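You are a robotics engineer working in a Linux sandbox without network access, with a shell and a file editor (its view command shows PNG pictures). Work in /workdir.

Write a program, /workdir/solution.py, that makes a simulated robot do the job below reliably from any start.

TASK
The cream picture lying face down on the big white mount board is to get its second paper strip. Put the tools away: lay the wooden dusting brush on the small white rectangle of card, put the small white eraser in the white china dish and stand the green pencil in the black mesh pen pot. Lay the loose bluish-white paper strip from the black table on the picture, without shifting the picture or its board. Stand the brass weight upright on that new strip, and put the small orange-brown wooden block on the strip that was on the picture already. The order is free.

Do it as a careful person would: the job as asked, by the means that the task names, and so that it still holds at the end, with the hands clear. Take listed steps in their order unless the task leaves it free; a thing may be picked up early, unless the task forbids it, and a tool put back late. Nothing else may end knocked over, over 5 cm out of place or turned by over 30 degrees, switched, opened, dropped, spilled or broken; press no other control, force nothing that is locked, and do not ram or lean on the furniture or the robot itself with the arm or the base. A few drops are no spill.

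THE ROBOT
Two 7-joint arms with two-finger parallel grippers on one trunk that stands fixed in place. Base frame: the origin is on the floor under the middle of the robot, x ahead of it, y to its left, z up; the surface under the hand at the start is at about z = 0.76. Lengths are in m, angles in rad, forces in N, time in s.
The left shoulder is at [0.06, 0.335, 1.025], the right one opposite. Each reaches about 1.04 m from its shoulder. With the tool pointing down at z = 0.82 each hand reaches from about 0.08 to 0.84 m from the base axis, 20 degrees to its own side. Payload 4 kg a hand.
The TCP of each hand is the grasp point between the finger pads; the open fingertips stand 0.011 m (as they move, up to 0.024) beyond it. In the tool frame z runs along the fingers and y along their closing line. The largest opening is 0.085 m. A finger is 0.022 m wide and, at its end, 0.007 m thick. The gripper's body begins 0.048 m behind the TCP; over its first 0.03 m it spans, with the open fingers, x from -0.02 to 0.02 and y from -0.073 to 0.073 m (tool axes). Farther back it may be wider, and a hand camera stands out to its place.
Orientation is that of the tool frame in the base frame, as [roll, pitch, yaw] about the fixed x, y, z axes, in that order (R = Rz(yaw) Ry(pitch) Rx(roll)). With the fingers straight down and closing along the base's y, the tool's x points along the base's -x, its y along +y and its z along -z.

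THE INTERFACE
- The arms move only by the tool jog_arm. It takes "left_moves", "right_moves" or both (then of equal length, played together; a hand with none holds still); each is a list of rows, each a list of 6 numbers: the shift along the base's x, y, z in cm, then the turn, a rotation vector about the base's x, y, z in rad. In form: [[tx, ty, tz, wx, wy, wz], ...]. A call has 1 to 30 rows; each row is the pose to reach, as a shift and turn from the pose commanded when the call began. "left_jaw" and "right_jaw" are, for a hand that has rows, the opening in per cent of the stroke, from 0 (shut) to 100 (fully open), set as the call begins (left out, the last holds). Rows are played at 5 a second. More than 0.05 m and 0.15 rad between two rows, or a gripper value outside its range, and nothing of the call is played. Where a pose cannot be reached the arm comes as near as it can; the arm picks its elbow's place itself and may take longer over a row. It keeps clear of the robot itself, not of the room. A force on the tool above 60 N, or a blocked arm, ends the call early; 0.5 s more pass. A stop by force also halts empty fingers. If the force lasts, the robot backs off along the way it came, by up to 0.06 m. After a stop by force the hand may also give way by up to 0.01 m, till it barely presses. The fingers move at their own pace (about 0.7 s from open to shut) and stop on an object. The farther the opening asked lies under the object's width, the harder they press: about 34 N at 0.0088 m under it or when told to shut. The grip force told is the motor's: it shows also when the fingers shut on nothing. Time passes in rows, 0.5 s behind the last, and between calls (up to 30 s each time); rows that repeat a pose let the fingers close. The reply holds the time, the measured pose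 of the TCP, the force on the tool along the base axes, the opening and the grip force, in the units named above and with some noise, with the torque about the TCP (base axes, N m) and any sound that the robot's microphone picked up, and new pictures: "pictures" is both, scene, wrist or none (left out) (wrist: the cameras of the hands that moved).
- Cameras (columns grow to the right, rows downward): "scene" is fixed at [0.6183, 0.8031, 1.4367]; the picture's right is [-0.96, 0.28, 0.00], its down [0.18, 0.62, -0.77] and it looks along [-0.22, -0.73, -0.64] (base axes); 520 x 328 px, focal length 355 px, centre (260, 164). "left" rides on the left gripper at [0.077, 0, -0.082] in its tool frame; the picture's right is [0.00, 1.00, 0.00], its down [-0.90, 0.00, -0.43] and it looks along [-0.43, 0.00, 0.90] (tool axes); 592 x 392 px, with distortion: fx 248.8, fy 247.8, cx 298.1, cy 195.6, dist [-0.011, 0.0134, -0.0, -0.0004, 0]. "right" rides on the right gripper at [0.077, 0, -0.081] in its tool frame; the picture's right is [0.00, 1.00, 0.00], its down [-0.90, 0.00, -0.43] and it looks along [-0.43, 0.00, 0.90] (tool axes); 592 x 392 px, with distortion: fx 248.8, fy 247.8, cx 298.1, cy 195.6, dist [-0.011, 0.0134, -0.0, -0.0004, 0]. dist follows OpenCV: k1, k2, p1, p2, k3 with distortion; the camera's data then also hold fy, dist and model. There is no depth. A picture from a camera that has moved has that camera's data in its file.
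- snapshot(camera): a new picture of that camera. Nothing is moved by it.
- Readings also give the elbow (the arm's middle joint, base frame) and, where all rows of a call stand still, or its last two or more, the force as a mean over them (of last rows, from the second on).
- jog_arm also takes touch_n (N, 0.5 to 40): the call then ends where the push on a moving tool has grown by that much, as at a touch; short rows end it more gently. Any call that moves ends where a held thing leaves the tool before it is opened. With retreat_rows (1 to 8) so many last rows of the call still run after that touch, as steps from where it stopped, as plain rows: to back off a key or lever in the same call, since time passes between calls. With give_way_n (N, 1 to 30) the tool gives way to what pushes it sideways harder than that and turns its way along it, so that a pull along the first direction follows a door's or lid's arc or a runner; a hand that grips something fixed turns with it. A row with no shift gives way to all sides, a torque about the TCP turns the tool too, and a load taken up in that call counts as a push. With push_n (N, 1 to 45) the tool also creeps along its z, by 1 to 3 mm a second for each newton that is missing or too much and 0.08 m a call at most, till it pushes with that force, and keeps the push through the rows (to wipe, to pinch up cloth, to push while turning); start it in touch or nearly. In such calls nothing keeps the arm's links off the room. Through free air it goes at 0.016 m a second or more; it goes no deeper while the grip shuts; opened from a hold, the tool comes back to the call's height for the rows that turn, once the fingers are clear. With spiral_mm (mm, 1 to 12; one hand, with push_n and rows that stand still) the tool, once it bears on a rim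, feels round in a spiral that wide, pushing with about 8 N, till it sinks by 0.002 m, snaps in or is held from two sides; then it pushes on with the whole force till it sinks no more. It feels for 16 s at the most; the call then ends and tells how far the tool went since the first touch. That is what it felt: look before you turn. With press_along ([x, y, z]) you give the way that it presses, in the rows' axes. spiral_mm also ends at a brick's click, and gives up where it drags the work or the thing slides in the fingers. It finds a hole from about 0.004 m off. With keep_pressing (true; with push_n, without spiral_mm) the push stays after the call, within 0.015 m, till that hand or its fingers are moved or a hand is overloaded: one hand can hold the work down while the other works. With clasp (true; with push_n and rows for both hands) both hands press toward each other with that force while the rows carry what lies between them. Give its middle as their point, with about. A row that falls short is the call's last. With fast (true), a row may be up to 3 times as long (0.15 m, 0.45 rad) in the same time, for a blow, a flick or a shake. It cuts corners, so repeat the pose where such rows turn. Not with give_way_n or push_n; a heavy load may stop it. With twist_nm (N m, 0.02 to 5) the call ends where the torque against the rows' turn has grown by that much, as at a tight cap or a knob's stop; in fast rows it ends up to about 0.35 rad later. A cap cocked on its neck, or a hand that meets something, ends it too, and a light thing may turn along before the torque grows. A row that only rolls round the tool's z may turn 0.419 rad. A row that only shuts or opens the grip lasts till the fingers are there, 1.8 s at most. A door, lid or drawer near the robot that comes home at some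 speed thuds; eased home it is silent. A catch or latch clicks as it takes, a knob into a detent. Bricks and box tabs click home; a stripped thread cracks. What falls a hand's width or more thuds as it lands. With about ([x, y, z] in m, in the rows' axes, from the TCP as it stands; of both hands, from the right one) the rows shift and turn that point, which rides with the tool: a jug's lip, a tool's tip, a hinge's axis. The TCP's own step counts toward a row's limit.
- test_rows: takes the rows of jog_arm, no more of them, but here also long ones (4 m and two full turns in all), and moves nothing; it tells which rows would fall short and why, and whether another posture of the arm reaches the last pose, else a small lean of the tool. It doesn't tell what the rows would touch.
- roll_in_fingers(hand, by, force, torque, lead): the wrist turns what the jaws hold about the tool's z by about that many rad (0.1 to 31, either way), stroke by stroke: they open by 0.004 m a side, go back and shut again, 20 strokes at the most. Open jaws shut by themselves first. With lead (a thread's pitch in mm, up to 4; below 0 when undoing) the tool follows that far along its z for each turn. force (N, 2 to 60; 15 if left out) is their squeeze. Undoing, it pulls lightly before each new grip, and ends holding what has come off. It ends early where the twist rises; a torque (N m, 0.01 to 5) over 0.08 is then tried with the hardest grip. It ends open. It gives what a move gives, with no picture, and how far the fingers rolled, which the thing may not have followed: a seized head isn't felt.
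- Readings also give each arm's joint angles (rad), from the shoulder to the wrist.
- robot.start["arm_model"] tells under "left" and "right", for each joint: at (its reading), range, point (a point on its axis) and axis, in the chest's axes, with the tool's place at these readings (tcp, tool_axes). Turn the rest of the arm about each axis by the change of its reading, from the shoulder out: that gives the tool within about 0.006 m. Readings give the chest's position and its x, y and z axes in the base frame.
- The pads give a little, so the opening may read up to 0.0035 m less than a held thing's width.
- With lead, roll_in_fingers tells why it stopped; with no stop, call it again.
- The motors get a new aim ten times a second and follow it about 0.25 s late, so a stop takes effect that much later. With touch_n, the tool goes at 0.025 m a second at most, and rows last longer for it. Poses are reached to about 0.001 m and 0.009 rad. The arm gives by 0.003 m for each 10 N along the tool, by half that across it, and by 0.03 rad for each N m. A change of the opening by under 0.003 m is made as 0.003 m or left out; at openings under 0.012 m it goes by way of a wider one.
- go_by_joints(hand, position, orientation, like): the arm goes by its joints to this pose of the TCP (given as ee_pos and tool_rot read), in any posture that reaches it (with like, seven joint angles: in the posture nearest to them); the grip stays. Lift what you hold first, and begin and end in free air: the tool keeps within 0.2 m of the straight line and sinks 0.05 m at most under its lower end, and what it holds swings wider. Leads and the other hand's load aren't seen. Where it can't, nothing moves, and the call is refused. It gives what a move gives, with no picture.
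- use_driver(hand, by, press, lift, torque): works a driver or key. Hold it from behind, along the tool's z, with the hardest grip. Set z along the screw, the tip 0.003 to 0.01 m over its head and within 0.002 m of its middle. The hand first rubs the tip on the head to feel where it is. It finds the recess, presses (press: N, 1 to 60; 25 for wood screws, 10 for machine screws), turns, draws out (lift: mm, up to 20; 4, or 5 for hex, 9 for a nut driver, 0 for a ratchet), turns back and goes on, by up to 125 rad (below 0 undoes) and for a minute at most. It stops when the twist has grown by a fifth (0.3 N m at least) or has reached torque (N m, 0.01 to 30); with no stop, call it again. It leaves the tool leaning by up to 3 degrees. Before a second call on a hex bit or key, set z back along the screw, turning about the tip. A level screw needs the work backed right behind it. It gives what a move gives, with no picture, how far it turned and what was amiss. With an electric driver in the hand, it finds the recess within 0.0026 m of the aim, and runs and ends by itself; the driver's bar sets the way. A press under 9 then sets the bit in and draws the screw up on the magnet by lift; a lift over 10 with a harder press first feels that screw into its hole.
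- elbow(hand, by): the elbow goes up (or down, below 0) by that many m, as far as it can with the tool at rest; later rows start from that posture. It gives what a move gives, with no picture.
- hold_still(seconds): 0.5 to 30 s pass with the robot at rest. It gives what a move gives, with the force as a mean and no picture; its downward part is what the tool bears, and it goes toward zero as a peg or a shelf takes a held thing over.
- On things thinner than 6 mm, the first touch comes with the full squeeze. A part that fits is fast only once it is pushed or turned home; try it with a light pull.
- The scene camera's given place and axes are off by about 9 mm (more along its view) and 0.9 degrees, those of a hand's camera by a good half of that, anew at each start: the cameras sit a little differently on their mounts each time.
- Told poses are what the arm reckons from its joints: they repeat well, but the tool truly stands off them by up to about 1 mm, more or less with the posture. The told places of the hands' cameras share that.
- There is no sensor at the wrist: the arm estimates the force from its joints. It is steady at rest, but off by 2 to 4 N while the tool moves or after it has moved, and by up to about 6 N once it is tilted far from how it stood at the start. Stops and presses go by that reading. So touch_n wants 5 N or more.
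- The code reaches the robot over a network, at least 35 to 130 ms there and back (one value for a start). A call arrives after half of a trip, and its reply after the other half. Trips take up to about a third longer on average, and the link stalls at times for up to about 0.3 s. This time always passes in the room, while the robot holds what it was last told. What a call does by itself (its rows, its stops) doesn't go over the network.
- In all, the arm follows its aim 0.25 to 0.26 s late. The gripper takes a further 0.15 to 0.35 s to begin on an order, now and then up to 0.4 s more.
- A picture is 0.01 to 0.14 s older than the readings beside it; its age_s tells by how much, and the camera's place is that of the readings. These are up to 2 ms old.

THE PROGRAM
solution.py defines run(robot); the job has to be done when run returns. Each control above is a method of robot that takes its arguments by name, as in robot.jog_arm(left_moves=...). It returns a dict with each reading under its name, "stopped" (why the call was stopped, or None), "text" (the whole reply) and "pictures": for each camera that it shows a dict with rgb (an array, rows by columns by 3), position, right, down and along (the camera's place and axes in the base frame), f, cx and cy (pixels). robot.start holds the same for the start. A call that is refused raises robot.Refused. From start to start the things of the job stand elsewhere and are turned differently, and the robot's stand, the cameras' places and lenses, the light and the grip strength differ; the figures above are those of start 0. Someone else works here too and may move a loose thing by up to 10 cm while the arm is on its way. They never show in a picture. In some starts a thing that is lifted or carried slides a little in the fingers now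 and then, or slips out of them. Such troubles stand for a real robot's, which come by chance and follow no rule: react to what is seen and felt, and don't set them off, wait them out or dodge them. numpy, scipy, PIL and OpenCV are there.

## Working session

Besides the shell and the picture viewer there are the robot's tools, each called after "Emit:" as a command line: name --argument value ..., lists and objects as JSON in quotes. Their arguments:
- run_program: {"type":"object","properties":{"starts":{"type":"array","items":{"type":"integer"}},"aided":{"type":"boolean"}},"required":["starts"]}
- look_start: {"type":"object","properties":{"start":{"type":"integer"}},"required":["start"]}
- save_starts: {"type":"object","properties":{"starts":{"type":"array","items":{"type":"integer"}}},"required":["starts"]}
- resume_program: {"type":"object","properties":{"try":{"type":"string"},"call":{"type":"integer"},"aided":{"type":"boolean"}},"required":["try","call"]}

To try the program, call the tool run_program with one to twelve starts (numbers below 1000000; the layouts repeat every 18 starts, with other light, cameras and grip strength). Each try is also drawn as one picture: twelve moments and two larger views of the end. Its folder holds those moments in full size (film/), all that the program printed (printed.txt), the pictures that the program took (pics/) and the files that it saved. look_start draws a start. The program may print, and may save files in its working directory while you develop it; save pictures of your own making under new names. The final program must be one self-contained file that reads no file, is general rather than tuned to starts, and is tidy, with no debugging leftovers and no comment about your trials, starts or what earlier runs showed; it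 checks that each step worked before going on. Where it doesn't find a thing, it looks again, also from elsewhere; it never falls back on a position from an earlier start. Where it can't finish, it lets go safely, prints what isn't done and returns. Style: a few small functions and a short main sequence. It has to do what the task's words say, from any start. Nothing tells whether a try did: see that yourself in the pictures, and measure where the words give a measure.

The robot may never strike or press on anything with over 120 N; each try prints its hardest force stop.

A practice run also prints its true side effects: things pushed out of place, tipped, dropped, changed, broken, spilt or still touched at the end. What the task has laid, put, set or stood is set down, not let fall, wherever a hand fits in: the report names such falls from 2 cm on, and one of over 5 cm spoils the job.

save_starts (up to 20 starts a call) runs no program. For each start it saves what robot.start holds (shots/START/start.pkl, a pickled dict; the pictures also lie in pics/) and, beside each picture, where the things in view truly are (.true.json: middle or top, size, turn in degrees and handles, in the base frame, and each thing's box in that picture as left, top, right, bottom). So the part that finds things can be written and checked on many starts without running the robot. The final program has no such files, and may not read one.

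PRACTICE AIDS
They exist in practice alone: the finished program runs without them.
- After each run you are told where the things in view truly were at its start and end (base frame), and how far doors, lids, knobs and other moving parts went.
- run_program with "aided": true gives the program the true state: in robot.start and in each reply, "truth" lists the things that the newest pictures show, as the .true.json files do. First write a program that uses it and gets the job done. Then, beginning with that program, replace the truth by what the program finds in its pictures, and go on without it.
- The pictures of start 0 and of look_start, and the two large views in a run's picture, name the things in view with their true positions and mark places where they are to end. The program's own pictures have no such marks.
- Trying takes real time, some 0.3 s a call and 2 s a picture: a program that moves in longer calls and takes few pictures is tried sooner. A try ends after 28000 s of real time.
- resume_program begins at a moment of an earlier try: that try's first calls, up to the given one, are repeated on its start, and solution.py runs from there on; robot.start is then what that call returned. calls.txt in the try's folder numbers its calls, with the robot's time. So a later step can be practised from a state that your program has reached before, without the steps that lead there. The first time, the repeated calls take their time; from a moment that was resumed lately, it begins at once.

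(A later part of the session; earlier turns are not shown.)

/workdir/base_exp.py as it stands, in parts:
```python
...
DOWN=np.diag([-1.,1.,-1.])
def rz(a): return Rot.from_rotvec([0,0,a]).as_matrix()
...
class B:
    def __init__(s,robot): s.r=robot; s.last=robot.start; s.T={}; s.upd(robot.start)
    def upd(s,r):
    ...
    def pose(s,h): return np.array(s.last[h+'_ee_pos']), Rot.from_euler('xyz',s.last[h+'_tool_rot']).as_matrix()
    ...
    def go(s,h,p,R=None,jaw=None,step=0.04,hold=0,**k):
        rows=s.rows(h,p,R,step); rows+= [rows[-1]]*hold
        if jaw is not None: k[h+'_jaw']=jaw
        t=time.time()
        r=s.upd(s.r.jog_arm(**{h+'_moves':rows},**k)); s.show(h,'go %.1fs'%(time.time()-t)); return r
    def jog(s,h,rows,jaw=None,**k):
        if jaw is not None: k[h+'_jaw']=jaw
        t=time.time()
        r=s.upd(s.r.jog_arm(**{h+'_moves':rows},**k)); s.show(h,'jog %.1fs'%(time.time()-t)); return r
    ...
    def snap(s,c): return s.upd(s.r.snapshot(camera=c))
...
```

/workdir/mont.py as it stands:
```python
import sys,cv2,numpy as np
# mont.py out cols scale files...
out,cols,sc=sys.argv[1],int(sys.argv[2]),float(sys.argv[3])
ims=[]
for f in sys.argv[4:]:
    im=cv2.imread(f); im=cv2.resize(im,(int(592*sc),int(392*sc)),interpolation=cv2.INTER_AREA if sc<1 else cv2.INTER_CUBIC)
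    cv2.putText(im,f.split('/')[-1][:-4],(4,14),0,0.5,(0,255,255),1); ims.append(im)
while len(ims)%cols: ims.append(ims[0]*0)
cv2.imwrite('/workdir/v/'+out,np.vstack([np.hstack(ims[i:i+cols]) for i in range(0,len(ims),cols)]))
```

View /workdir/v/m.png

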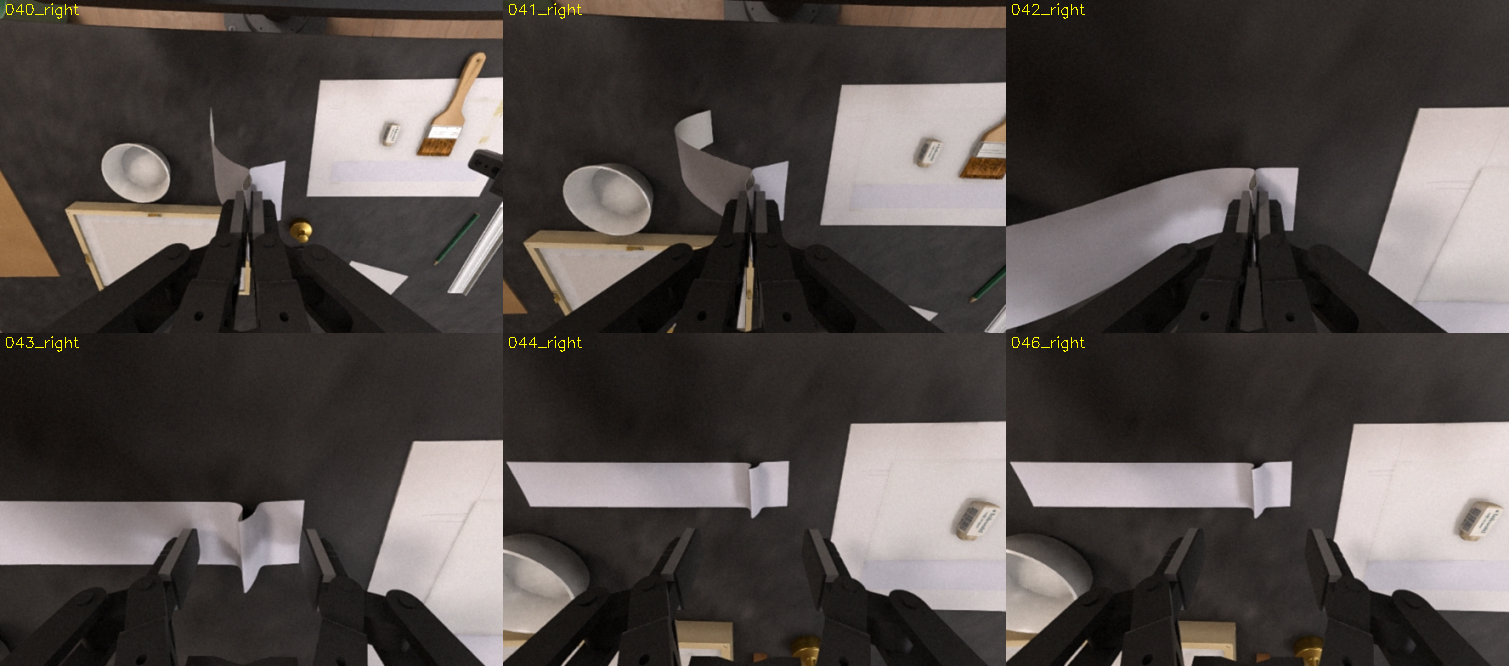

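```bash
cd /workdir && cat base_exp.py > solution.py; cat >> solution.py <<'E'
def ext(w): return 0.0244-0.057+np.sqrt(0.057**2-((w-0.0125)/2)**2)
def st(b,tag):
    t=b.T['paper strip']; c=np.array(t['own_corners'])
    print('   ',tag,'top',t['top_z'],'len %.4f'%np.linalg.norm(c[0]-c[1]),'open',t['lies_open'],c.tolist())
def run(robot):
    b=B(robot); h='right'
    R=rz(np.radians(2))@DOWN
    for j0,j1 in ((90,50),(90,40),(90,32),(90,25),(90,18)):
        b.snap('scene')
        c=np.array(b.T['paper strip']['own_corners']); e=(c[0]+c[3])/2; u=(c[1]+c[2])/2-e; u/=np.linalg.norm(u)
        p=e+u*0.065
        print('== pinch',j0,j1)
        b.go(h,[*p[:2],0.761+ext(j0*0.00085)+0.006],R,jaw=j0,hold=3)
        b.go(h,[*p[:2],0.765],R,step=0.003,touch_n=5)
        b.jog(h,[[0]*6]*3,jaw=j1,push_n=4,pictures='wrist'); st(b,'pinched')
        b.jog(h,[[0,0,0.5*i,0,0,0] for i in range(1,9)],pictures='wrist'); st(b,'lifted')
        b.jog(h,[[0,0,-0.5*i,0,0,0] for i in range(1,8)])
        b.jog(h,[[0]*6]*5,jaw=100)
        b.jog(h,[[0,0,2,0,0,0]],pictures='wrist'); st(b,'released')
E
```

```text
(no output)
```

Emit:
resume_program --try "runs/002_start0" --call 25 --aided true

```text
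start 0: the program crashed; ended at 39 s after 1 calls; force stops 0; side effects: none; picture: runs/004_start0/film.png
truly, at the start (base frame, m): flat dusting brush middle [0.308, 0.27, 0.765], turned 0.0 degrees; mount board offcut middle [0.755, 0.253, 0.761], turned 163.0 degrees; eraser middle [0.357, 0.175, 0.767], turned -4.0 degrees; white china dish middle [0.441, -0.295, 0.781], turned -168.0 degrees; green pencil middle [0.613, 0.406, 0.764], turned -11.0 degrees; pen pot middle [0.686, 0.048, 0.809], turned 148.0 degrees; paper strip middle [0.33, -0.18, 0.76], its own corners [[0.302, -0.032, 0.76], [0.312, -0.329, 0.76], [0.358, -0.328, 0.761], [0.348, -0.031, 0.761]], 100% lying open; watercolour picture middle [0.375, 0.22, 0.761], its own corners [[0.287, 0.359, 0.762], [0.298, 0.076, 0.762], [0.462, 0.082, 0.762], [0.451, 0.365, 0.762]], 100% lying open; brass paper weight middle [0.583, 0.036, 0.782], turned -160.0 degrees; pine offcut middle [0.645, -0.033, 0.767], turned -1.0 degrees; picture's paper strip middle [0.432, 0.23, 0.762], its own corners [[0.403, 0.378, 0.763], [0.415, 0.081, 0.763], [0.462, 0.083, 0.762], [0.449, 0.38, 0.762]], 100% lying open; white mount board middle [0.376, 0.218, 0.761], turned -88.0 degrees; near turn button middle [0.54, -0.283, 0.792], turned to 0.0 degrees (shut 0.0, open 90.0); left turn button middle [0.653, -0.081, 0.792], turned to 0.0 degrees (shut 0.0, open 90.0); filler sheet middle [0.665, -0.271, 0.785], its own corners [[0.57, -0.116, 0.785], [0.57, -0.426, 0.785], [0.76, -0.426, 0.785], [0.76, -0.116, 0.785]], 100% lying open; white window mat middle [0.665, -0.271, 0.784], turned -90.0 degrees
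truly, at the end (base frame, m): flat dusting brush middle [0.308, 0.27, 0.765], turned 0.0 degrees; mount board offcut middle [0.755, 0.253, 0.761], turned 163.0 degrees; eraser middle [0.357, 0.175, 0.767], turned -4.0 degrees; white china dish middle [0.441, -0.295, 0.781], turned -168.0 degrees; green pencil middle [0.613, 0.406, 0.764], turned -11.0 degrees; pen pot middle [0.686, 0.048, 0.809], turned 148.0 degrees; paper strip middle [0.33, -0.18, 0.76], its own corners [[0.302, -0.032, 0.76], [0.312, -0.329, 0.76], [0.358, -0.328, 0.761], [0.348, -0.031, 0.761]], 100% lying open; watercolour picture middle [0.375, 0.22, 0.761], its own corners [[0.287, 0.359, 0.762], [0.298, 0.076, 0.762], [0.462, 0.082, 0.762], [0.451, 0.365, 0.762]], 100% lying open; brass paper weight middle [0.583, 0.036, 0.782], turned -160.0 degrees; pine offcut middle [0.645, -0.033, 0.767], turned -1.0 degrees; picture's paper strip middle [0.432, 0.23, 0.762], its own corners [[0.403, 0.378, 0.763], [0.415, 0.081, 0.763], [0.462, 0.083, 0.762], [0.449, 0.38, 0.762]], 100% lying open; white mount board middle [0.376, 0.218, 0.761], turned -88.0 degrees; near turn button middle [0.54, -0.283, 0.792], turned to 0.0 degrees (shut 0.0, open 90.0); left turn button middle [0.653, -0.081, 0.792], turned to 0.0 degrees (shut 0.0, open 90.0); filler sheet middle [0.665, -0.271, 0.785], its own corners [[0.57, -0.116, 0.785], [0.57, -0.426, 0.785], [0.76, -0.426, 0.785], [0.76, -0.116, 0.785]], 100% lying open; white window mat middle [0.665, -0.271, 0.784], turned -90.0 degrees
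truly, parts that move: near turn button turns from 0 (shut) to 90 (open) degrees: 0 at the start, 0 to 0 on the way, 0 at the end; left turn button turns from 0 (shut) to 90 (open) degrees: 0 at the start, 0 to 0 on the way, 0 at the end
== pinch 90 50
Traceback (most recent call last):
  File "solution.py", line 45, in run
    b.go(h,[*p[:2],0.761+ext(j0*0.00085)+0.006],R,jaw=j0,hold=3)
    ~~~~^^^^^^^^^^^^^^^^^^^^^^^^^^^^^^^^^^^^^^^^^^^^^^^^^^^^^^^^
  File "solution.py", line 20, in go
    rows=s.rows(h,p,R,step); rows+= [rows[-1]]*hold
  File "solution.py", line 15, in rows
    p0,R0=s.pose(h); d=np.array(p)-p0
          ~~~~~~^^^
  File "solution.py", line 13, in pose
    def pose(s,h): return np.array(s.last[h+'_ee_pos']), Rot.from_euler('xyz',s.last[h+'_tool_rot']).as_matrix()
                                   ~~~~~~^^^^^^^^^^^^^
KeyError: 'right_ee_pos'
```

```bash
cd /workdir && sed -i 's/        s.last=r$/        s.last={**s.last,**r}/' base_exp.py solution.py && grep -n "s.last=" solution.py
```

```text
8:    def __init__(s,robot): s.r=robot; s.last=robot.start; s.T={}; s.upd(robot.start)
10:        s.last={**s.last,**r}
```

Emit:
resume_program --try "runs/002_start0" --call 25 --aided true

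```text
start 0: the program ran to its end; ended at 101 s after 40 calls; force stops 1, the hardest at 65 N; side effects: none; picture: runs/005_start0/film.png
truly, at the start (base frame, m): flat dusting brush middle [0.308, 0.27, 0.765], turned 0.0 degrees; mount board offcut middle [0.755, 0.253, 0.761], turned 163.0 degrees; eraser middle [0.357, 0.175, 0.767], turned -4.0 degrees; white china dish middle [0.441, -0.295, 0.781], turned -168.0 degrees; green pencil middle [0.613, 0.406, 0.764], turned -11.0 degrees; pen pot middle [0.686, 0.048, 0.809], turned 148.0 degrees; paper strip middle [0.33, -0.18, 0.76], its own corners [[0.302, -0.032, 0.76], [0.312, -0.329, 0.76], [0.358, -0.328, 0.761], [0.348, -0.031, 0.761]], 100% lying open; watercolour picture middle [0.375, 0.22, 0.761], its own corners [[0.287, 0.359, 0.762], [0.298, 0.076, 0.762], [0.462, 0.082, 0.762], [0.451, 0.365, 0.762]], 100% lying open; brass paper weight middle [0.583, 0.036, 0.782], turned -160.0 degrees; pine offcut middle [0.645, -0.033, 0.767], turned -1.0 degrees; picture's paper strip middle [0.432, 0.23, 0.762], its own corners [[0.403, 0.378, 0.763], [0.415, 0.081, 0.763], [0.462, 0.083, 0.762], [0.449, 0.38, 0.762]], 100% lying open; white mount board middle [0.376, 0.218, 0.761], turned -88.0 degrees; near turn button middle [0.54, -0.283, 0.792], turned to 0.0 degrees (shut 0.0, open 90.0); left turn button middle [0.653, -0.081, 0.792], turned to 0.0 degrees (shut 0.0, open 90.0); filler sheet middle [0.665, -0.271, 0.785], its own corners [[0.57, -0.116, 0.785], [0.57, -0.426, 0.785], [0.76, -0.426, 0.785], [0.76, -0.116, 0.785]], 100% lying open; white window mat middle [0.665, -0.271, 0.784], turned -90.0 degrees
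truly, at the end (base frame, m): flat dusting brush middle [0.308, 0.27, 0.765], turned 0.0 degrees; mount board offcut middle [0.755, 0.253, 0.761], turned 163.0 degrees; eraser middle [0.357, 0.175, 0.767], turned -4.0 degrees; white china dish middle [0.441, -0.295, 0.781], turned -168.0 degrees; green pencil middle [0.613, 0.406, 0.764], turned -11.0 degrees; pen pot middle [0.686, 0.048, 0.809], turned 148.0 degrees; paper strip middle [0.329, -0.179, 0.771], its own corners [[0.302, -0.091, 0.785], [0.311, -0.298, 0.76], [0.357, -0.297, 0.761], [0.348, -0.088, 0.785]], 76% lying open; watercolour picture middle [0.375, 0.22, 0.761], its own corners [[0.287, 0.359, 0.762], [0.298, 0.076, 0.762], [0.462, 0.082, 0.762], [0.451, 0.365, 0.762]], 100% lying open; brass paper weight middle [0.583, 0.036, 0.782], turned -160.0 degrees; pine offcut middle [0.645, -0.033, 0.767], turned -1.0 degrees; picture's paper strip middle [0.432, 0.23, 0.762], its own corners [[0.403, 0.378, 0.763], [0.415, 0.081, 0.763], [0.462, 0.083, 0.762], [0.449, 0.38, 0.762]], 100% lying open; white mount board middle [0.376, 0.218, 0.761], turned -88.0 degrees; filler sheet middle [0.665, -0.271, 0.785], its own corners [[0.57, -0.116, 0.785], [0.57, -0.426, 0.785], [0.76, -0.426, 0.785], [0.76, -0.116, 0.785]], 100% lying open; white window mat middle [0.665, -0.271, 0.784], turned -90.0 degrees; pine picture frame middle [0.665, -0.271, 0.775], turned -90.0 degrees; third length of tape middle [0.414, 0.542, 0.775], its own corners [[0.4, 0.551, 0.761], [0.43, 0.54, 0.761], [0.431, 0.541, 0.79], [0.4, 0.55, 0.79]], 18% lying open
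truly, parts that move: near turn button turns from 0 (shut) to 90 (open) degrees: 0 at the start, 0 to 0 on the way, 0 at the end; left turn button turns from 0 (shut) to 90 (open) degrees: 0 at the start, 0 to 0 on the way, 0 at the end
[3.138, 0.002, -3.108] F [0.7, -1.0, 4.7] w 0.0216 0.8 None
    pinched top 0.797 len 0.2150 open 0.79 [[0.303, -0.075, 0.76], [0.304, -0.29, 0.76], [0.35, -0.29, 0.761], [0.349, -0.075, 0.76]]
jog 4.7s t 83.0 right [0.3253, -0.1127, 0.7948] [3.136, 0.002, -3.107] F [0.7, 1.4, -1.5] w 0.0213 0.1 stopped in row 3 (right hand): the held thing left the tool; the commanded pose is now the measured one
    lifted top 0.801 len 0.2401 open 0.87 [[0.302, -0.071, 0.76], [0.307, -0.311, 0.761], [0.353, -0.31, 0.761], [0.349, -0.069, 0.761]]
jog 6.5s t 85.2 right [0.3264, -0.1112, 0.7851] [-3.135, 0.004, -3.105] F [0.8, -0.4, 3.9] w 0.0213 0.2 stopped in row 7 (right hand): the force on the tool passed its limit at 65 N (the readings are from after the stop); the commanded pose is now the measured one
jog 4.6s t 87.6 right [0.3262, -0.1114, 0.7842] [-3.138, 0.003, -3.103] F [0.7, 0.6, -0.9] w 0.0853 0.1 None
jog 1.9s t 88.3 right [0.3263, -0.1114, 0.804] [-3.138, 0.005, -3.103] F [1.6, -1.7, -0.7] w 0.0853 0.1 None
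    released top 0.801 len 0.2400 open 0.87 [[0.303, -0.078, 0.76], [0.306, -0.318, 0.76], [0.353, -0.318, 0.761], [0.35, -0.077, 0.761]]
== pinch 90 18
go 2.2s t 89.7 right [0.3269, -0.1429, 0.7819] [-3.142, 0.002, -3.112] F [3.2, 0.0, -0.4] w 0.0772 0.0 None
go 3.4s t 91.1 right [0.3268, -0.1424, 0.775] [-3.142, 0.0, -3.112] F [1.9, -0.6, 1.7] w 0.0772 0.5 stopped in row 4 (right hand): the force on the tool changed by as much as was asked; the commanded pose now lies on the row's line, as far along as the tool got
jog 9.5s t 93.9 right [0.3278, -0.1419, 0.7851] [3.14, 0.007, -3.103] F [3.1, 0.2, 3.6] w 0.0156 1.9 None
    pinched top 0.796 len 0.1820 open 0.67 [[0.305, -0.106, 0.76], [0.308, -0.288, 0.761], [0.354, -0.287, 0.761], [0.352, -0.105, 0.76]]
jog 10.4s t 96.0 right [0.3274, -0.1422, 0.8235] [3.141, 0.005, -3.105] F [3.3, -0.8, -0.7] w 0.0151 0.0 None
    lifted top 0.832 len 0.1807 open 0.66 [[0.304, -0.107, 0.784], [0.311, -0.286, 0.76], [0.358, -0.284, 0.76], [0.351, -0.106, 0.784]]
jog 6.8s t 98.0 right [0.3274, -0.1423, 0.7884] [3.142, 0.003, -3.103] F [1.7, -0.9, 2.3] w 0.0151 0.5 None
jog 5.2s t 100.3 right [0.3273, -0.1423, 0.7885] [3.142, 0.003, -3.103] F [1.7, -0.8, 2.0] w 0.0853 0.0 None
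jog 4.1s t 101.2 right [0.3274, -0.1423, 0.8087] [3.142, 0.005, -3.103] F [1.3, 0.8, 0.1] w 0.0853 0.1 None
    released top 0.804 len 0.2087 open 0.76 [[0.302, -0.091, 0.785], [0.311, -0.298, 0.76], [0.357, -0.297, 0.761], [0.348, -0.088, 0.785]]
```

```bash
cd /workdir && cut -c1-190 runs/005_start0/printed.txt | grep -vE '^go' | head -36; python3 mont.py m.png 3 0.8 $(ls runs/005_start0/pics/*_right.png | tail -15 | head -12)
```

```text
== pinch 90 50
jog 6.8s t 43.7 right [0.3274, -0.096, 0.7831] [3.141, 0.003, -3.11] F [2.4, -0.6, 5.1] w 0.0429 0.4 None
    pinched top 0.79 len 0.2631 open 0.95 [[0.303, -0.049, 0.76], [0.309, -0.312, 0.76], [0.355, -0.311, 0.761], [0.349, -0.048, 0.76]]
jog 8.6s t 45.8 right [0.3271, -0.0961, 0.8211] [-3.141, 0.004, -3.112] F [0.9, -1.3, -0.3] w 0.0429 0.2 None
    lifted top 0.825 len 0.2505 open 0.9 [[0.301, -0.058, 0.773], [0.309, -0.308, 0.76], [0.356, -0.307, 0.761], [0.348, -0.056, 0.772]]
jog 7.9s t 47.8 right [0.3273, -0.096, 0.7865] [3.141, 0.002, -3.11] F [2.7, -0.9, 1.7] w 0.0429 0.0 None
jog 4.5s t 49.9 right [0.3272, -0.096, 0.7865] [3.141, 0.002, -3.11] F [2.6, -1.1, 1.7] w 0.0853 0.1 None
jog 1.9s t 50.6 right [0.3268, -0.0964, 0.8068] [3.141, 0.004, -3.11] F [1.0, -0.8, -0.5] w 0.0853 0.0 None
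    released top 0.778 len 0.2890 open 1.0 [[0.301, -0.04, 0.76], [0.306, -0.329, 0.76], [0.353, -0.329, 0.761], [0.348, -0.039, 0.76]]
== pinch 90 40
jog 7.7s t 56.3 right [0.3265, -0.1034, 0.7842] [3.14, 0.002, -3.103] F [0.4, 0.1, 3.3] w 0.0333 0.4 None
    pinched top 0.794 len 0.2460 open 0.89 [[0.303, -0.061, 0.76], [0.305, -0.307, 0.761], [0.352, -0.307, 0.761], [0.349, -0.059, 0.76]]
jog 9.8s t 58.5 right [0.3259, -0.1043, 0.8218] [3.142, -0.002, -3.103] F [3.5, 0.2, 0.5] w 0.0328 0.0 stopped in row 8 (right hand): the held thing left the tool; the commanded pose is now 
    lifted top 0.783 len 0.2810 open 1.0 [[0.301, -0.042, 0.76], [0.306, -0.323, 0.761], [0.353, -0.323, 0.761], [0.347, -0.041, 0.76]]
jog 5.2s t 60.5 right [0.3259, -0.1046, 0.7869] [3.142, -0.003, -3.103] F [1.8, -1.2, 1.3] w 0.0328 0.0 None
jog 5.4s t 63.1 right [0.3258, -0.1047, 0.787] [3.142, -0.002, -3.103] F [1.7, -1.4, 1.2] w 0.0853 0.1 None
jog 1.9s t 63.8 right [0.3257, -0.1042, 0.8068] [3.142, -0.002, -3.103] F [1.2, -0.6, -0.1] w 0.0853 0.0 None
    released top 0.782 len 0.2821 open 1.0 [[0.301, -0.042, 0.76], [0.307, -0.324, 0.76], [0.354, -0.323, 0.761], [0.347, -0.041, 0.76]]
== pinch 90 32
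jog 10.8s t 69.4 right [0.3261, -0.1065, 0.7848] [3.14, 0.003, -3.112] F [-0.3, -1.6, 3.4] w 0.0265 0.4 None
    pinched top 0.794 len 0.2321 open 0.84 [[0.301, -0.067, 0.76], [0.307, -0.299, 0.761], [0.354, -0.298, 0.761], [0.347, -0.065, 0.76]]
jog 8.2s t 71.5 right [0.3261, -0.1069, 0.8232] [3.14, 0.003, -3.112] F [3.4, -1.5, -0.6] w 0.0265 0.0 None
    lifted top 0.833 len 0.2298 open 0.84 [[0.301, -0.07, 0.779], [0.306, -0.299, 0.76], [0.352, -0.298, 0.761], [0.348, -0.068, 0.78]]
jog 7.5s t 73.5 right [0.326, -0.1065, 0.7884] [3.14, 0.003, -3.112] F [0.7, 0.3, -0.3] w 0.0265 0.1 None
jog 4.2s t 76.0 right [0.3259, -0.1064, 0.7883] [3.14, 0.003, -3.112] F [0.8, 0.2, -0.3] w 0.0853 0.1 None
jog 2.4s t 76.8 right [0.3252, -0.1069, 0.8081] [3.14, 0.003, -3.112] F [1.7, -1.3, -0.3] w 0.0853 0.0 None
    released top 0.791 len 0.2681 open 0.97 [[0.3, -0.049, 0.76], [0.307, -0.317, 0.761], [0.353, -0.316, 0.761], [0.347, -0.048, 0.76]]
== pinch 90 25
jog 10.3s t 82.2 right [0.3264, -0.113, 0.7852] [3.138, 0.002, -3.108] F [0.7, -1.0, 4.7] w 0.0216 0.8 None
    pinched top 0.797 len 0.2150 open 0.79 [[0.303, -0.075, 0.76], [0.304, -0.29, 0.76], [0.35, -0.29, 0.761], [0.349, -0.075, 0.76]]
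jog 4.7s t 83.0 right [0.3253, -0.1127, 0.7948] [3.136, 0.002, -3.107] F [0.7, 1.4, -1.5] w 0.0213 0.1 stopped in row 3 (right hand): the held thing left the tool; the commanded pose is now 
    lifted top 0.801 len 0.2401 open 0.87 [[0.302, -0.071, 0.76], [0.307, -0.311, 0.761], [0.353, -0.31, 0.761], [0.349, -0.069, 0.761]]
jog 6.5s t 85.2 right [0.3264, -0.1112, 0.7851] [-3.135, 0.004, -3.105] F [0.8, -0.4, 3.9] w 0.0213 0.2 stopped in row 7 (right hand): the force on the tool passed its limit at 65 N (the rea
jog 4.6s t 87.6 right [0.3262, -0.1114, 0.7842] [-3.138, 0.003, -3.103] F [0.7, 0.6, -0.9] w 0.0853 0.1 None
jog 1.9s t 88.3 right [0.3263, -0.1114, 0.804] [-3.138, 0.005, -3.103] F [1.6, -1.7, -0.7] w 0.0853 0.1 None
    released top 0.801 len 0.2400 open 0.87 [[0.303, -0.078, 0.76], [0.306, -0.318, 0.76], [0.353, -0.318, 0.761], [0.35, -0.077, 0.761]]
```

View /workdir/v/m.png

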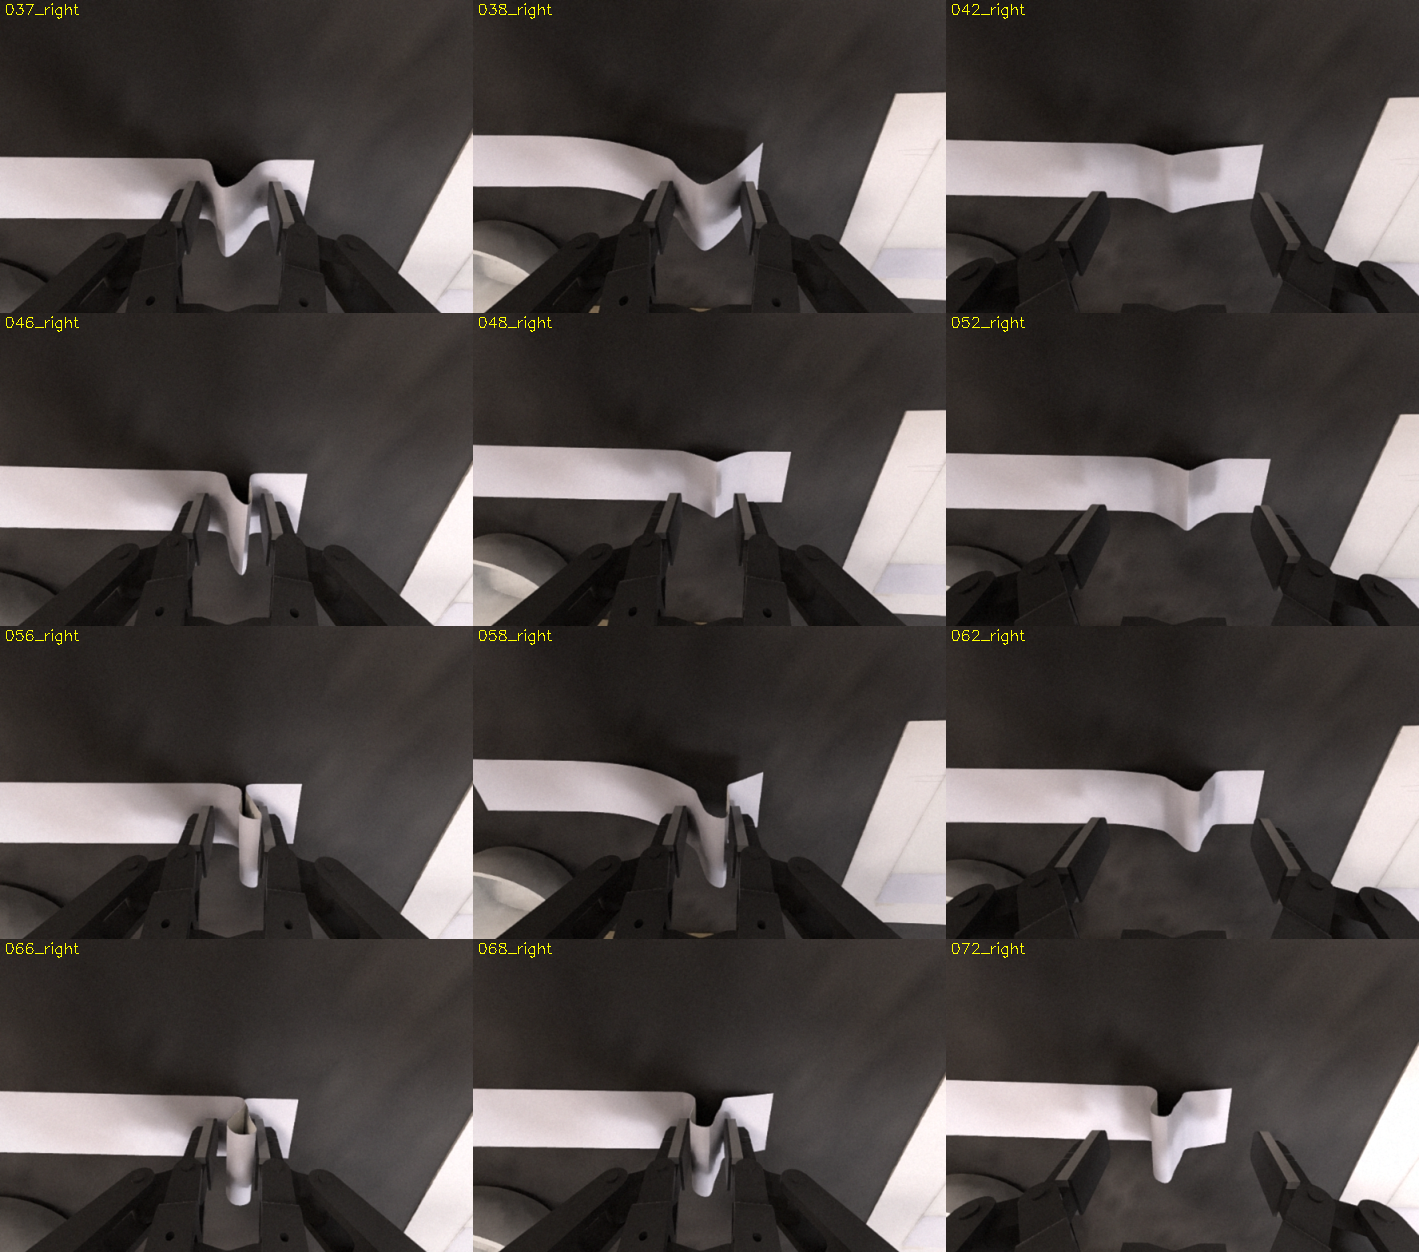

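```bash
cd /workdir && cat >> base_exp.py <<'E'
def ext(w): return 0.0244-0.057+np.sqrt(0.057**2-((w-0.0125)/2)**2)
def st(b,tag,h='right'):
    t=b.T['paper strip']; c=np.array(t['own_corners']); w=b.last[h+'_gripper_width']
    print('   ',tag,'t',b.last['time'],'w',w,'tip %.4f'%(b.last[h+'_ee_pos'][2]-ext(w)),'top',t['top_z'],'len %.4f'%np.linalg.norm(c[0]-c[1]),c[0].tolist(),(b.last['stopped'] or '')[-90:-45])
E
cat base_exp.py > solution.py; cat >> solution.py <<'E'
B.show=lambda *a:None
def run(robot):
    b=B(robot); h='right'
    R=rz(np.radians(2))@DOWN
    for off,j1 in ((0.062,90),(0.062,85),(0.062,80),(0.062,75)):
        b.snap('scene')
        c=np.array(b.T['paper strip']['own_corners']); e=(c[0]+c[3])/2; u=(c[1]+c[2])/2-e; u/=np.linalg.norm(u)
        p=e+u*off
        print('== pinch',j1)
        b.go(h,[*p[:2],0.785],R,jaw=100,hold=3)
        b.go(h,[*p[:2],0.765],R,step=0.003,touch_n=5)
        b.jog(h,[[0]*6]*2,jaw=j1,push_n=4,pictures='wrist'); st(b,'pinched')
        z=b.pose(h)[0][2]
        b.go(h,[*p[:2],z+0.012],R,step=0.003,pictures='wrist'); st(b,'lifted 1')
        b.go(h,[*p[:2],z+0.035],R,step=0.005,hold=5,pictures='wrist'); st(b,'lifted 3')
        b.go(h,[*p[:2],z+0.008],R,step=0.01)
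        b.jog(h,[[0]*6]*3,jaw=100)
        b.jog(h,[[0,0,2,0,0,0]],pictures='wrist'); st(b,'released')
E
```

```text
(no output)
```

Emit:
resume_program --try "runs/002_start0" --call 25 --aided true

```text
start 0: the program ran to its end; ended at 89 s after 36 calls; force stops 0; side effects: none; picture: runs/006_start0/film.png
truly, at the start (base frame, m): flat dusting brush middle [0.308, 0.27, 0.765], turned 0.0 degrees; mount board offcut middle [0.755, 0.253, 0.761], turned 163.0 degrees; eraser middle [0.357, 0.175, 0.767], turned -4.0 degrees; white china dish middle [0.441, -0.295, 0.781], turned -168.0 degrees; green pencil middle [0.613, 0.406, 0.764], turned -11.0 degrees; pen pot middle [0.686, 0.048, 0.809], turned 148.0 degrees; paper strip middle [0.33, -0.18, 0.76], its own corners [[0.302, -0.032, 0.76], [0.312, -0.329, 0.76], [0.358, -0.328, 0.761], [0.348, -0.031, 0.761]], 100% lying open; watercolour picture middle [0.375, 0.22, 0.761], its own corners [[0.287, 0.359, 0.762], [0.298, 0.076, 0.762], [0.462, 0.082, 0.762], [0.451, 0.365, 0.762]], 100% lying open; brass paper weight middle [0.583, 0.036, 0.782], turned -160.0 degrees; pine offcut middle [0.645, -0.033, 0.767], turned -1.0 degrees; picture's paper strip middle [0.432, 0.23, 0.762], its own corners [[0.403, 0.378, 0.763], [0.415, 0.081, 0.763], [0.462, 0.083, 0.762], [0.449, 0.38, 0.762]], 100% lying open; white mount board middle [0.376, 0.218, 0.761], turned -88.0 degrees; near turn button middle [0.54, -0.283, 0.792], turned to 0.0 degrees (shut 0.0, open 90.0); left turn button middle [0.653, -0.081, 0.792], turned to 0.0 degrees (shut 0.0, open 90.0); filler sheet middle [0.665, -0.271, 0.785], its own corners [[0.57, -0.116, 0.785], [0.57, -0.426, 0.785], [0.76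, -0.426, 0.785], [0.76, -0.116, 0.785]], 100% lying open; white window mat middle [0.665, -0.271, 0.784], turned -90.0 degrees
truly, at the end (base frame, m): flat dusting brush middle [0.308, 0.27, 0.765], turned 0.0 degrees; mount board offcut middle [0.755, 0.253, 0.761], turned 163.0 degrees; eraser middle [0.357, 0.175, 0.767], turned -4.0 degrees; white china dish middle [0.441, -0.295, 0.781], turned -168.0 degrees; green pencil middle [0.613, 0.406, 0.764], turned -11.0 degrees; pen pot middle [0.686, 0.048, 0.809], turned 148.0 degrees; paper strip middle [0.33, -0.191, 0.761], its own corners [[0.298, -0.044, 0.76], [0.316, -0.34, 0.761], [0.362, -0.337, 0.761], [0.344, -0.041, 0.76]], 100% lying open; watercolour picture middle [0.375, 0.22, 0.761], its own corners [[0.287, 0.359, 0.762], [0.298, 0.076, 0.762], [0.462, 0.082, 0.762], [0.451, 0.365, 0.762]], 100% lying open; brass paper weight middle [0.583, 0.036, 0.782], turned -160.0 degrees; pine offcut middle [0.645, -0.033, 0.767], turned -1.0 degrees; picture's paper strip middle [0.432, 0.23, 0.762], its own corners [[0.403, 0.378, 0.763], [0.415, 0.081, 0.763], [0.462, 0.083, 0.762], [0.449, 0.38, 0.762]], 100% lying open; white mount board middle [0.376, 0.218, 0.761], turned -88.0 degrees; filler sheet middle [0.665, -0.271, 0.785], its own corners [[0.57, -0.116, 0.785], [0.57, -0.426, 0.785], [0.76, -0.426, 0.785], [0.76, -0.116, 0.785]], 100% lying open; white window mat middle [0.665, -0.271, 0.784], turned -90.0 degrees; pine picture frame middle [0.665, -0.271, 0.775], turned -90.0 degrees; third length of tape middle [0.414, 0.542, 0.775], its own corners [[0.4, 0.551, 0.761], [0.43, 0.54, 0.761], [0.431, 0.541, 0.79], [0.4, 0.55, 0.79]], 18% lying open
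truly, parts that move: near turn button turns from 0 (shut) to 90 (open) degrees: 0 at the start, 0 to 0 on the way, 0 at the end; left turn button turns from 0 (shut) to 90 (open) degrees: 0 at the start, 0 to 0 on the way, 0 at the end
== pinch 90
    pinched t 43.3 w 0.0757 tip 0.7607 top 0.777 len 0.2871 [0.303, -0.037, 0.76] 
    lifted 1 t 44.6 w 0.0751 tip 0.7691 top 0.762 len 0.2972 [0.301, -0.032, 0.76] w 5 (right hand): the held thing left the too
    lifted 3 t 47.4 w 0.0751 tip 0.7955 top 0.762 len 0.2972 [0.301, -0.032, 0.76] 
    released t 50.9 w 0.0853 tip 0.7927 top 0.762 len 0.2972 [0.301, -0.032, 0.76] 
== pinch 85
    pinched t 56.1 w 0.0728 tip 0.7604 top 0.781 len 0.2832 [0.302, -0.038, 0.76] 
    lifted 1 t 57.4 w 0.072 tip 0.7686 top 0.763 len 0.2973 [0.3, -0.032, 0.76] w 5 (right hand): the held thing left the too
    lifted 3 t 60.1 w 0.072 tip 0.7952 top 0.763 len 0.2973 [0.3, -0.032, 0.76] 
    released t 63.6 w 0.0853 tip 0.7930 top 0.763 len 0.2973 [0.3, -0.032, 0.76] 
== pinch 80
    pinched t 68.4 w 0.0671 tip 0.7606 top 0.783 len 0.2793 [0.301, -0.041, 0.76] 
    lifted 1 t 70.0 w 0.0663 tip 0.7708 top 0.763 len 0.2964 [0.299, -0.038, 0.76] w 5 (right hand): the held thing left the too
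    lifted 3 t 72.5 w 0.0663 tip 0.7952 top 0.763 len 0.2964 [0.299, -0.038, 0.76] 
    released t 75.9 w 0.0853 tip 0.7956 top 0.762 len 0.2964 [0.299, -0.038, 0.76] 
== pinch 75
    pinched t 80.8 w 0.0653 tip 0.7606 top 0.784 len 0.2773 [0.301, -0.046, 0.76] 
    lifted 1 t 82.8 w 0.0624 tip 0.7694 top 0.763 len 0.2965 [0.298, -0.044, 0.76] w 5 (right hand): the held thing left the too
    lifted 3 t 85.5 w 0.0624 tip 0.7950 top 0.763 len 0.2965 [0.298, -0.044, 0.76] 
    released t 89.1 w 0.0853 tip 0.7952 top 0.763 len 0.2965 [0.298, -0.044, 0.76]
```

```bash
cd /workdir && python3 mont.py m.png 4 0.62 $(ls runs/006_start0/pics/*_right.png | tail -16)
```

```text
(no output)
```

View /workdir/v/m.png

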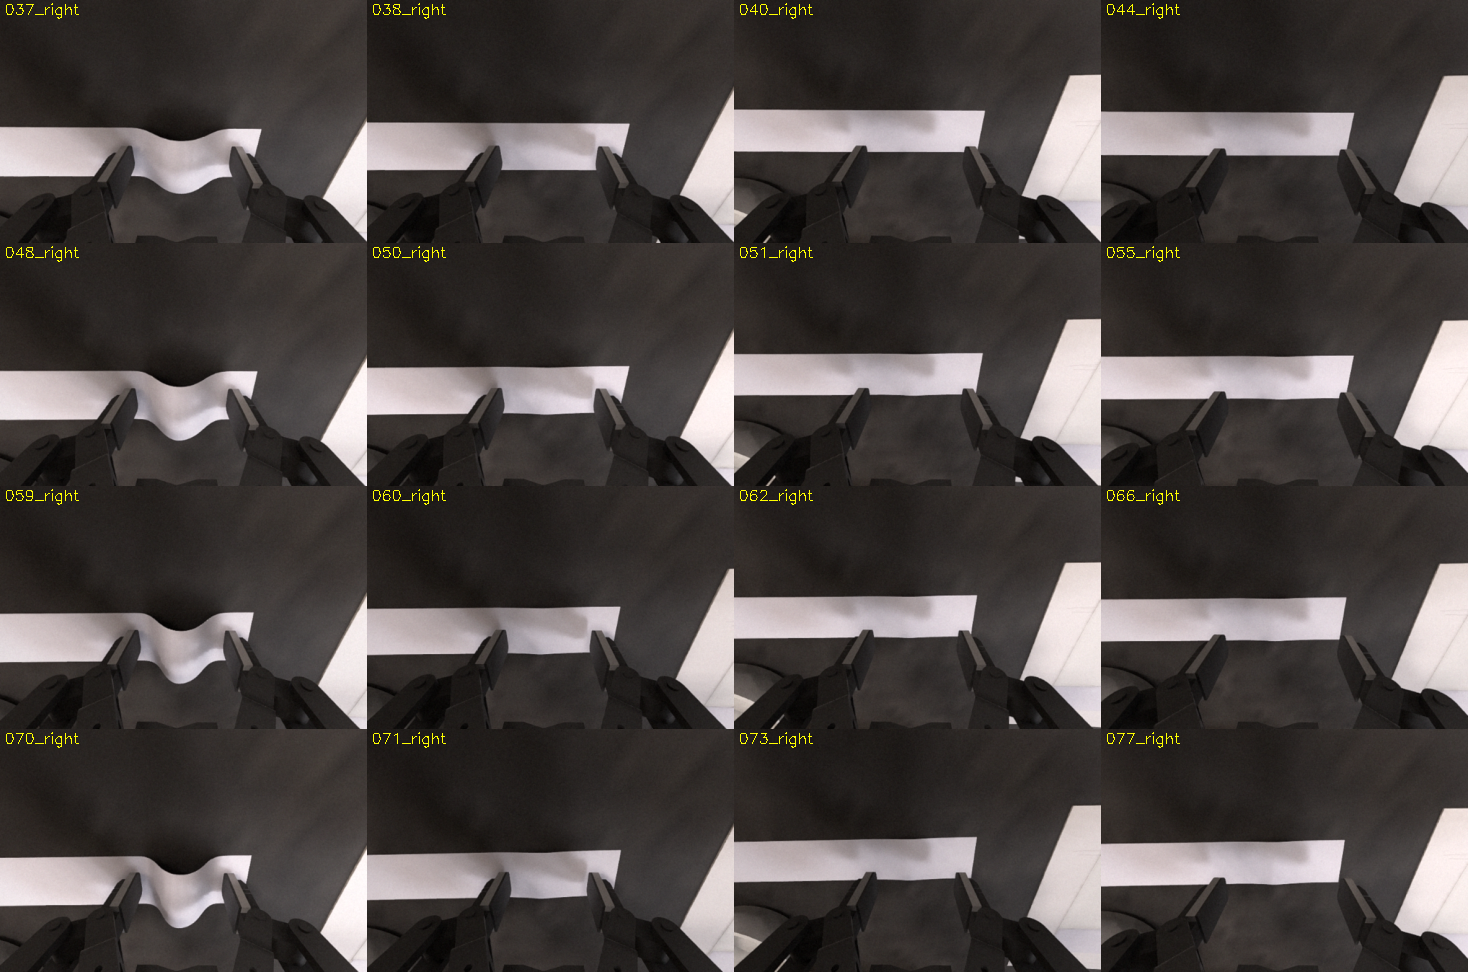

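```bash
cd /workdir && cat base_exp.py > solution.py; cat >> solution.py <<'E'
B.show=lambda *a:None
def run(robot):
    b=B(robot); h='right'
    R=rz(np.radians(2))@DOWN
    for off,j1 in ((0.040,65),(0.040,56),(0.040,48),(0.17,66)):
        b.snap('scene')
        c=np.array(b.T['paper strip']['own_corners']); e=(c[0]+c[3])/2; u=(c[1]+c[2])/2-e; u/=np.linalg.norm(u)
        p=e+u*off
        print('== pinch',j1)
        b.go(h,[*p[:2],0.785],R,jaw=100,hold=3)
        b.go(h,[*p[:2],0.765],R,step=0.003,touch_n=5)
        b.jog(h,[[0]*6]*2,push_n=8)
        b.jog(h,[[0]*6]*2,jaw=j1,push_n=8,pictures='wrist'); st(b,'pinched')
        z=b.pose(h)[0][2]
        b.go(h,[*p[:2],z+0.012],R,step=0.003,pictures='wrist'); st(b,'lifted 1')
        b.go(h,[*p[:2],z+0.035],R,step=0.005,hold=10,pictures='wrist'); st(b,'lifted 3')
        b.go(h,[*p[:2],z+0.008],R,step=0.01)
        b.jog(h,[[0]*6]*3,jaw=100)
        b.jog(h,[[0,0,2,0,0,0]],pictures='wrist'); st(b,'released')
E
```

```text
(no output)
```

Emit:
resume_program --try "runs/002_start0" --call 25 --aided true

```text
start 0: the program ran to its end; ended at 97 s after 40 calls; force stops 0; side effects: none; picture: runs/007_start0/film.png
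truly, at the start (base frame, m): flat dusting brush middle [0.308, 0.27, 0.765], turned 0.0 degrees; mount board offcut middle [0.755, 0.253, 0.761], turned 163.0 degrees; eraser middle [0.357, 0.175, 0.767], turned -4.0 degrees; white china dish middle [0.441, -0.295, 0.781], turned -168.0 degrees; green pencil middle [0.613, 0.406, 0.764], turned -11.0 degrees; pen pot middle [0.686, 0.048, 0.809], turned 148.0 degrees; paper strip middle [0.33, -0.18, 0.76], its own corners [[0.302, -0.032, 0.76], [0.312, -0.329, 0.76], [0.358, -0.328, 0.761], [0.348, -0.031, 0.761]], 100% lying open; watercolour picture middle [0.375, 0.22, 0.761], its own corners [[0.287, 0.359, 0.762], [0.298, 0.076, 0.762], [0.462, 0.082, 0.762], [0.451, 0.365, 0.762]], 100% lying open; brass paper weight middle [0.583, 0.036, 0.782], turned -160.0 degrees; pine offcut middle [0.645, -0.033, 0.767], turned -1.0 degrees; picture's paper strip middle [0.432, 0.23, 0.762], its own corners [[0.403, 0.378, 0.763], [0.415, 0.081, 0.763], [0.462, 0.083, 0.762], [0.449, 0.38, 0.762]], 100% lying open; white mount board middle [0.376, 0.218, 0.761], turned -88.0 degrees; near turn button middle [0.54, -0.283, 0.792], turned to 0.0 degrees (shut 0.0, open 90.0); left turn button middle [0.653, -0.081, 0.792], turned to 0.0 degrees (shut 0.0, open 90.0); filler sheet middle [0.665, -0.271, 0.785], its own corners [[0.57, -0.116, 0.785], [0.57, -0.426, 0.785], [0.76, -0.426, 0.785], [0.76, -0.116, 0.785]], 100% lying open; white window mat middle [0.665, -0.271, 0.784], turned -90.0 degrees
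truly, at the end (base frame, m): flat dusting brush middle [0.308, 0.27, 0.765], turned 0.0 degrees; mount board offcut middle [0.755, 0.253, 0.761], turned 163.0 degrees; eraser middle [0.357, 0.175, 0.767], turned -4.0 degrees; white china dish middle [0.441, -0.295, 0.781], turned -168.0 degrees; green pencil middle [0.613, 0.406, 0.764], turned -11.0 degrees; pen pot middle [0.686, 0.048, 0.809], turned 148.0 degrees; paper strip middle [0.327, -0.17, 0.762], its own corners [[0.3, -0.025, 0.76], [0.309, -0.318, 0.76], [0.355, -0.316, 0.761], [0.346, -0.023, 0.76]], 100% lying open; watercolour picture middle [0.375, 0.22, 0.761], its own corners [[0.287, 0.359, 0.762], [0.298, 0.076, 0.762], [0.462, 0.082, 0.762], [0.451, 0.365, 0.762]], 100% lying open; brass paper weight middle [0.583, 0.036, 0.782], turned -160.0 degrees; pine offcut middle [0.645, -0.033, 0.767], turned -1.0 degrees; picture's paper strip middle [0.432, 0.23, 0.762], its own corners [[0.403, 0.378, 0.763], [0.415, 0.081, 0.763], [0.462, 0.083, 0.762], [0.449, 0.38, 0.762]], 100% lying open; white mount board middle [0.376, 0.218, 0.761], turned -88.0 degrees; filler sheet middle [0.665, -0.271, 0.785], its own corners [[0.57, -0.116, 0.785], [0.57, -0.426, 0.785], [0.76, -0.426, 0.785], [0.76, -0.116, 0.785]], 100% lying open; white window mat middle [0.665, -0.271, 0.784], turned -90.0 degrees; pine picture frame middle [0.665, -0.271, 0.775], turned -90.0 degrees; third length of tape middle [0.414, 0.542, 0.775], its own corners [[0.4, 0.551, 0.761], [0.43, 0.54, 0.761], [0.431, 0.541, 0.79], [0.4, 0.55, 0.79]], 18% lying open
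truly, parts that move: near turn button turns from 0 (shut) to 90 (open) degrees: 0 at the start, 0 to 0 on the way, 0 at the end; left turn button turns from 0 (shut) to 90 (open) degrees: 0 at the start, 0 to 0 on the way, 0 at the end
== pinch 65
    pinched t 44.7 w 0.0564 tip 0.7602 top 0.787 len 0.2731 [0.303, -0.044, 0.761] 
    lifted 1 t 46.2 w 0.0551 tip 0.7680 top 0.795 len 0.2693 [0.301, -0.043, 0.769] 
    lifted 3 t 50.0 w 0.0551 tip 0.7950 top 0.822 len 0.2634 [0.301, -0.045, 0.795] 
    released t 53.4 w 0.0853 tip 0.7976 top 0.762 len 0.2972 [0.301, -0.025, 0.76] 
== pinch 56
    pinched t 59.2 w 0.0489 tip 0.7602 top 0.792 len 0.2642 [0.302, -0.042, 0.761] 
    lifted 1 t 60.8 w 0.0473 tip 0.7680 top 0.799 len 0.2614 [0.3, -0.04, 0.768] 
    lifted 3 t 64.5 w 0.0473 tip 0.7952 top 0.827 len 0.2546 [0.301, -0.042, 0.796] 
    released t 68.2 w 0.0853 tip 0.7989 top 0.768 len 0.2961 [0.301, -0.025, 0.76] 
== pinch 48
    pinched t 74.3 w 0.0408 tip 0.7604 top 0.794 len 0.2551 [0.303, -0.046, 0.76] 
    lifted 1 t 75.9 w 0.0395 tip 0.7689 top 0.804 len 0.2512 [0.3, -0.044, 0.769] 
    lifted 3 t 79.6 w 0.0395 tip 0.7946 top 0.83 len 0.2434 [0.301, -0.046, 0.795] 
    released t 83.3 w 0.0848 tip 0.8004 top 0.771 len 0.2941 [0.301, -0.025, 0.76] 
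== pinch 66
    pinched t 90.2 w 0.0572 tip 0.7609 top 0.789 len 0.2671 [0.301, -0.039, 0.76] 
    lifted 1 t 91.7 w 0.0559 tip 0.7689 top 0.799 len 0.2661 [0.301, -0.039, 0.76] 
    lifted 3 t 93.3 w 0.0559 tip 0.7935 top 0.771 len 0.2931 [0.3, -0.025, 0.76] w 6 (right hand): the held thing left the too
    released t 96.9 w 0.0853 tip 0.7975 top 0.771 len 0.2931 [0.3, -0.025, 0.76]
```

```bash
cd /workdir && python3 mont.py m.png 4 0.62 $(ls runs/007_start0/pics/*_right.png | tail -16)
```

```text
(no output)
```

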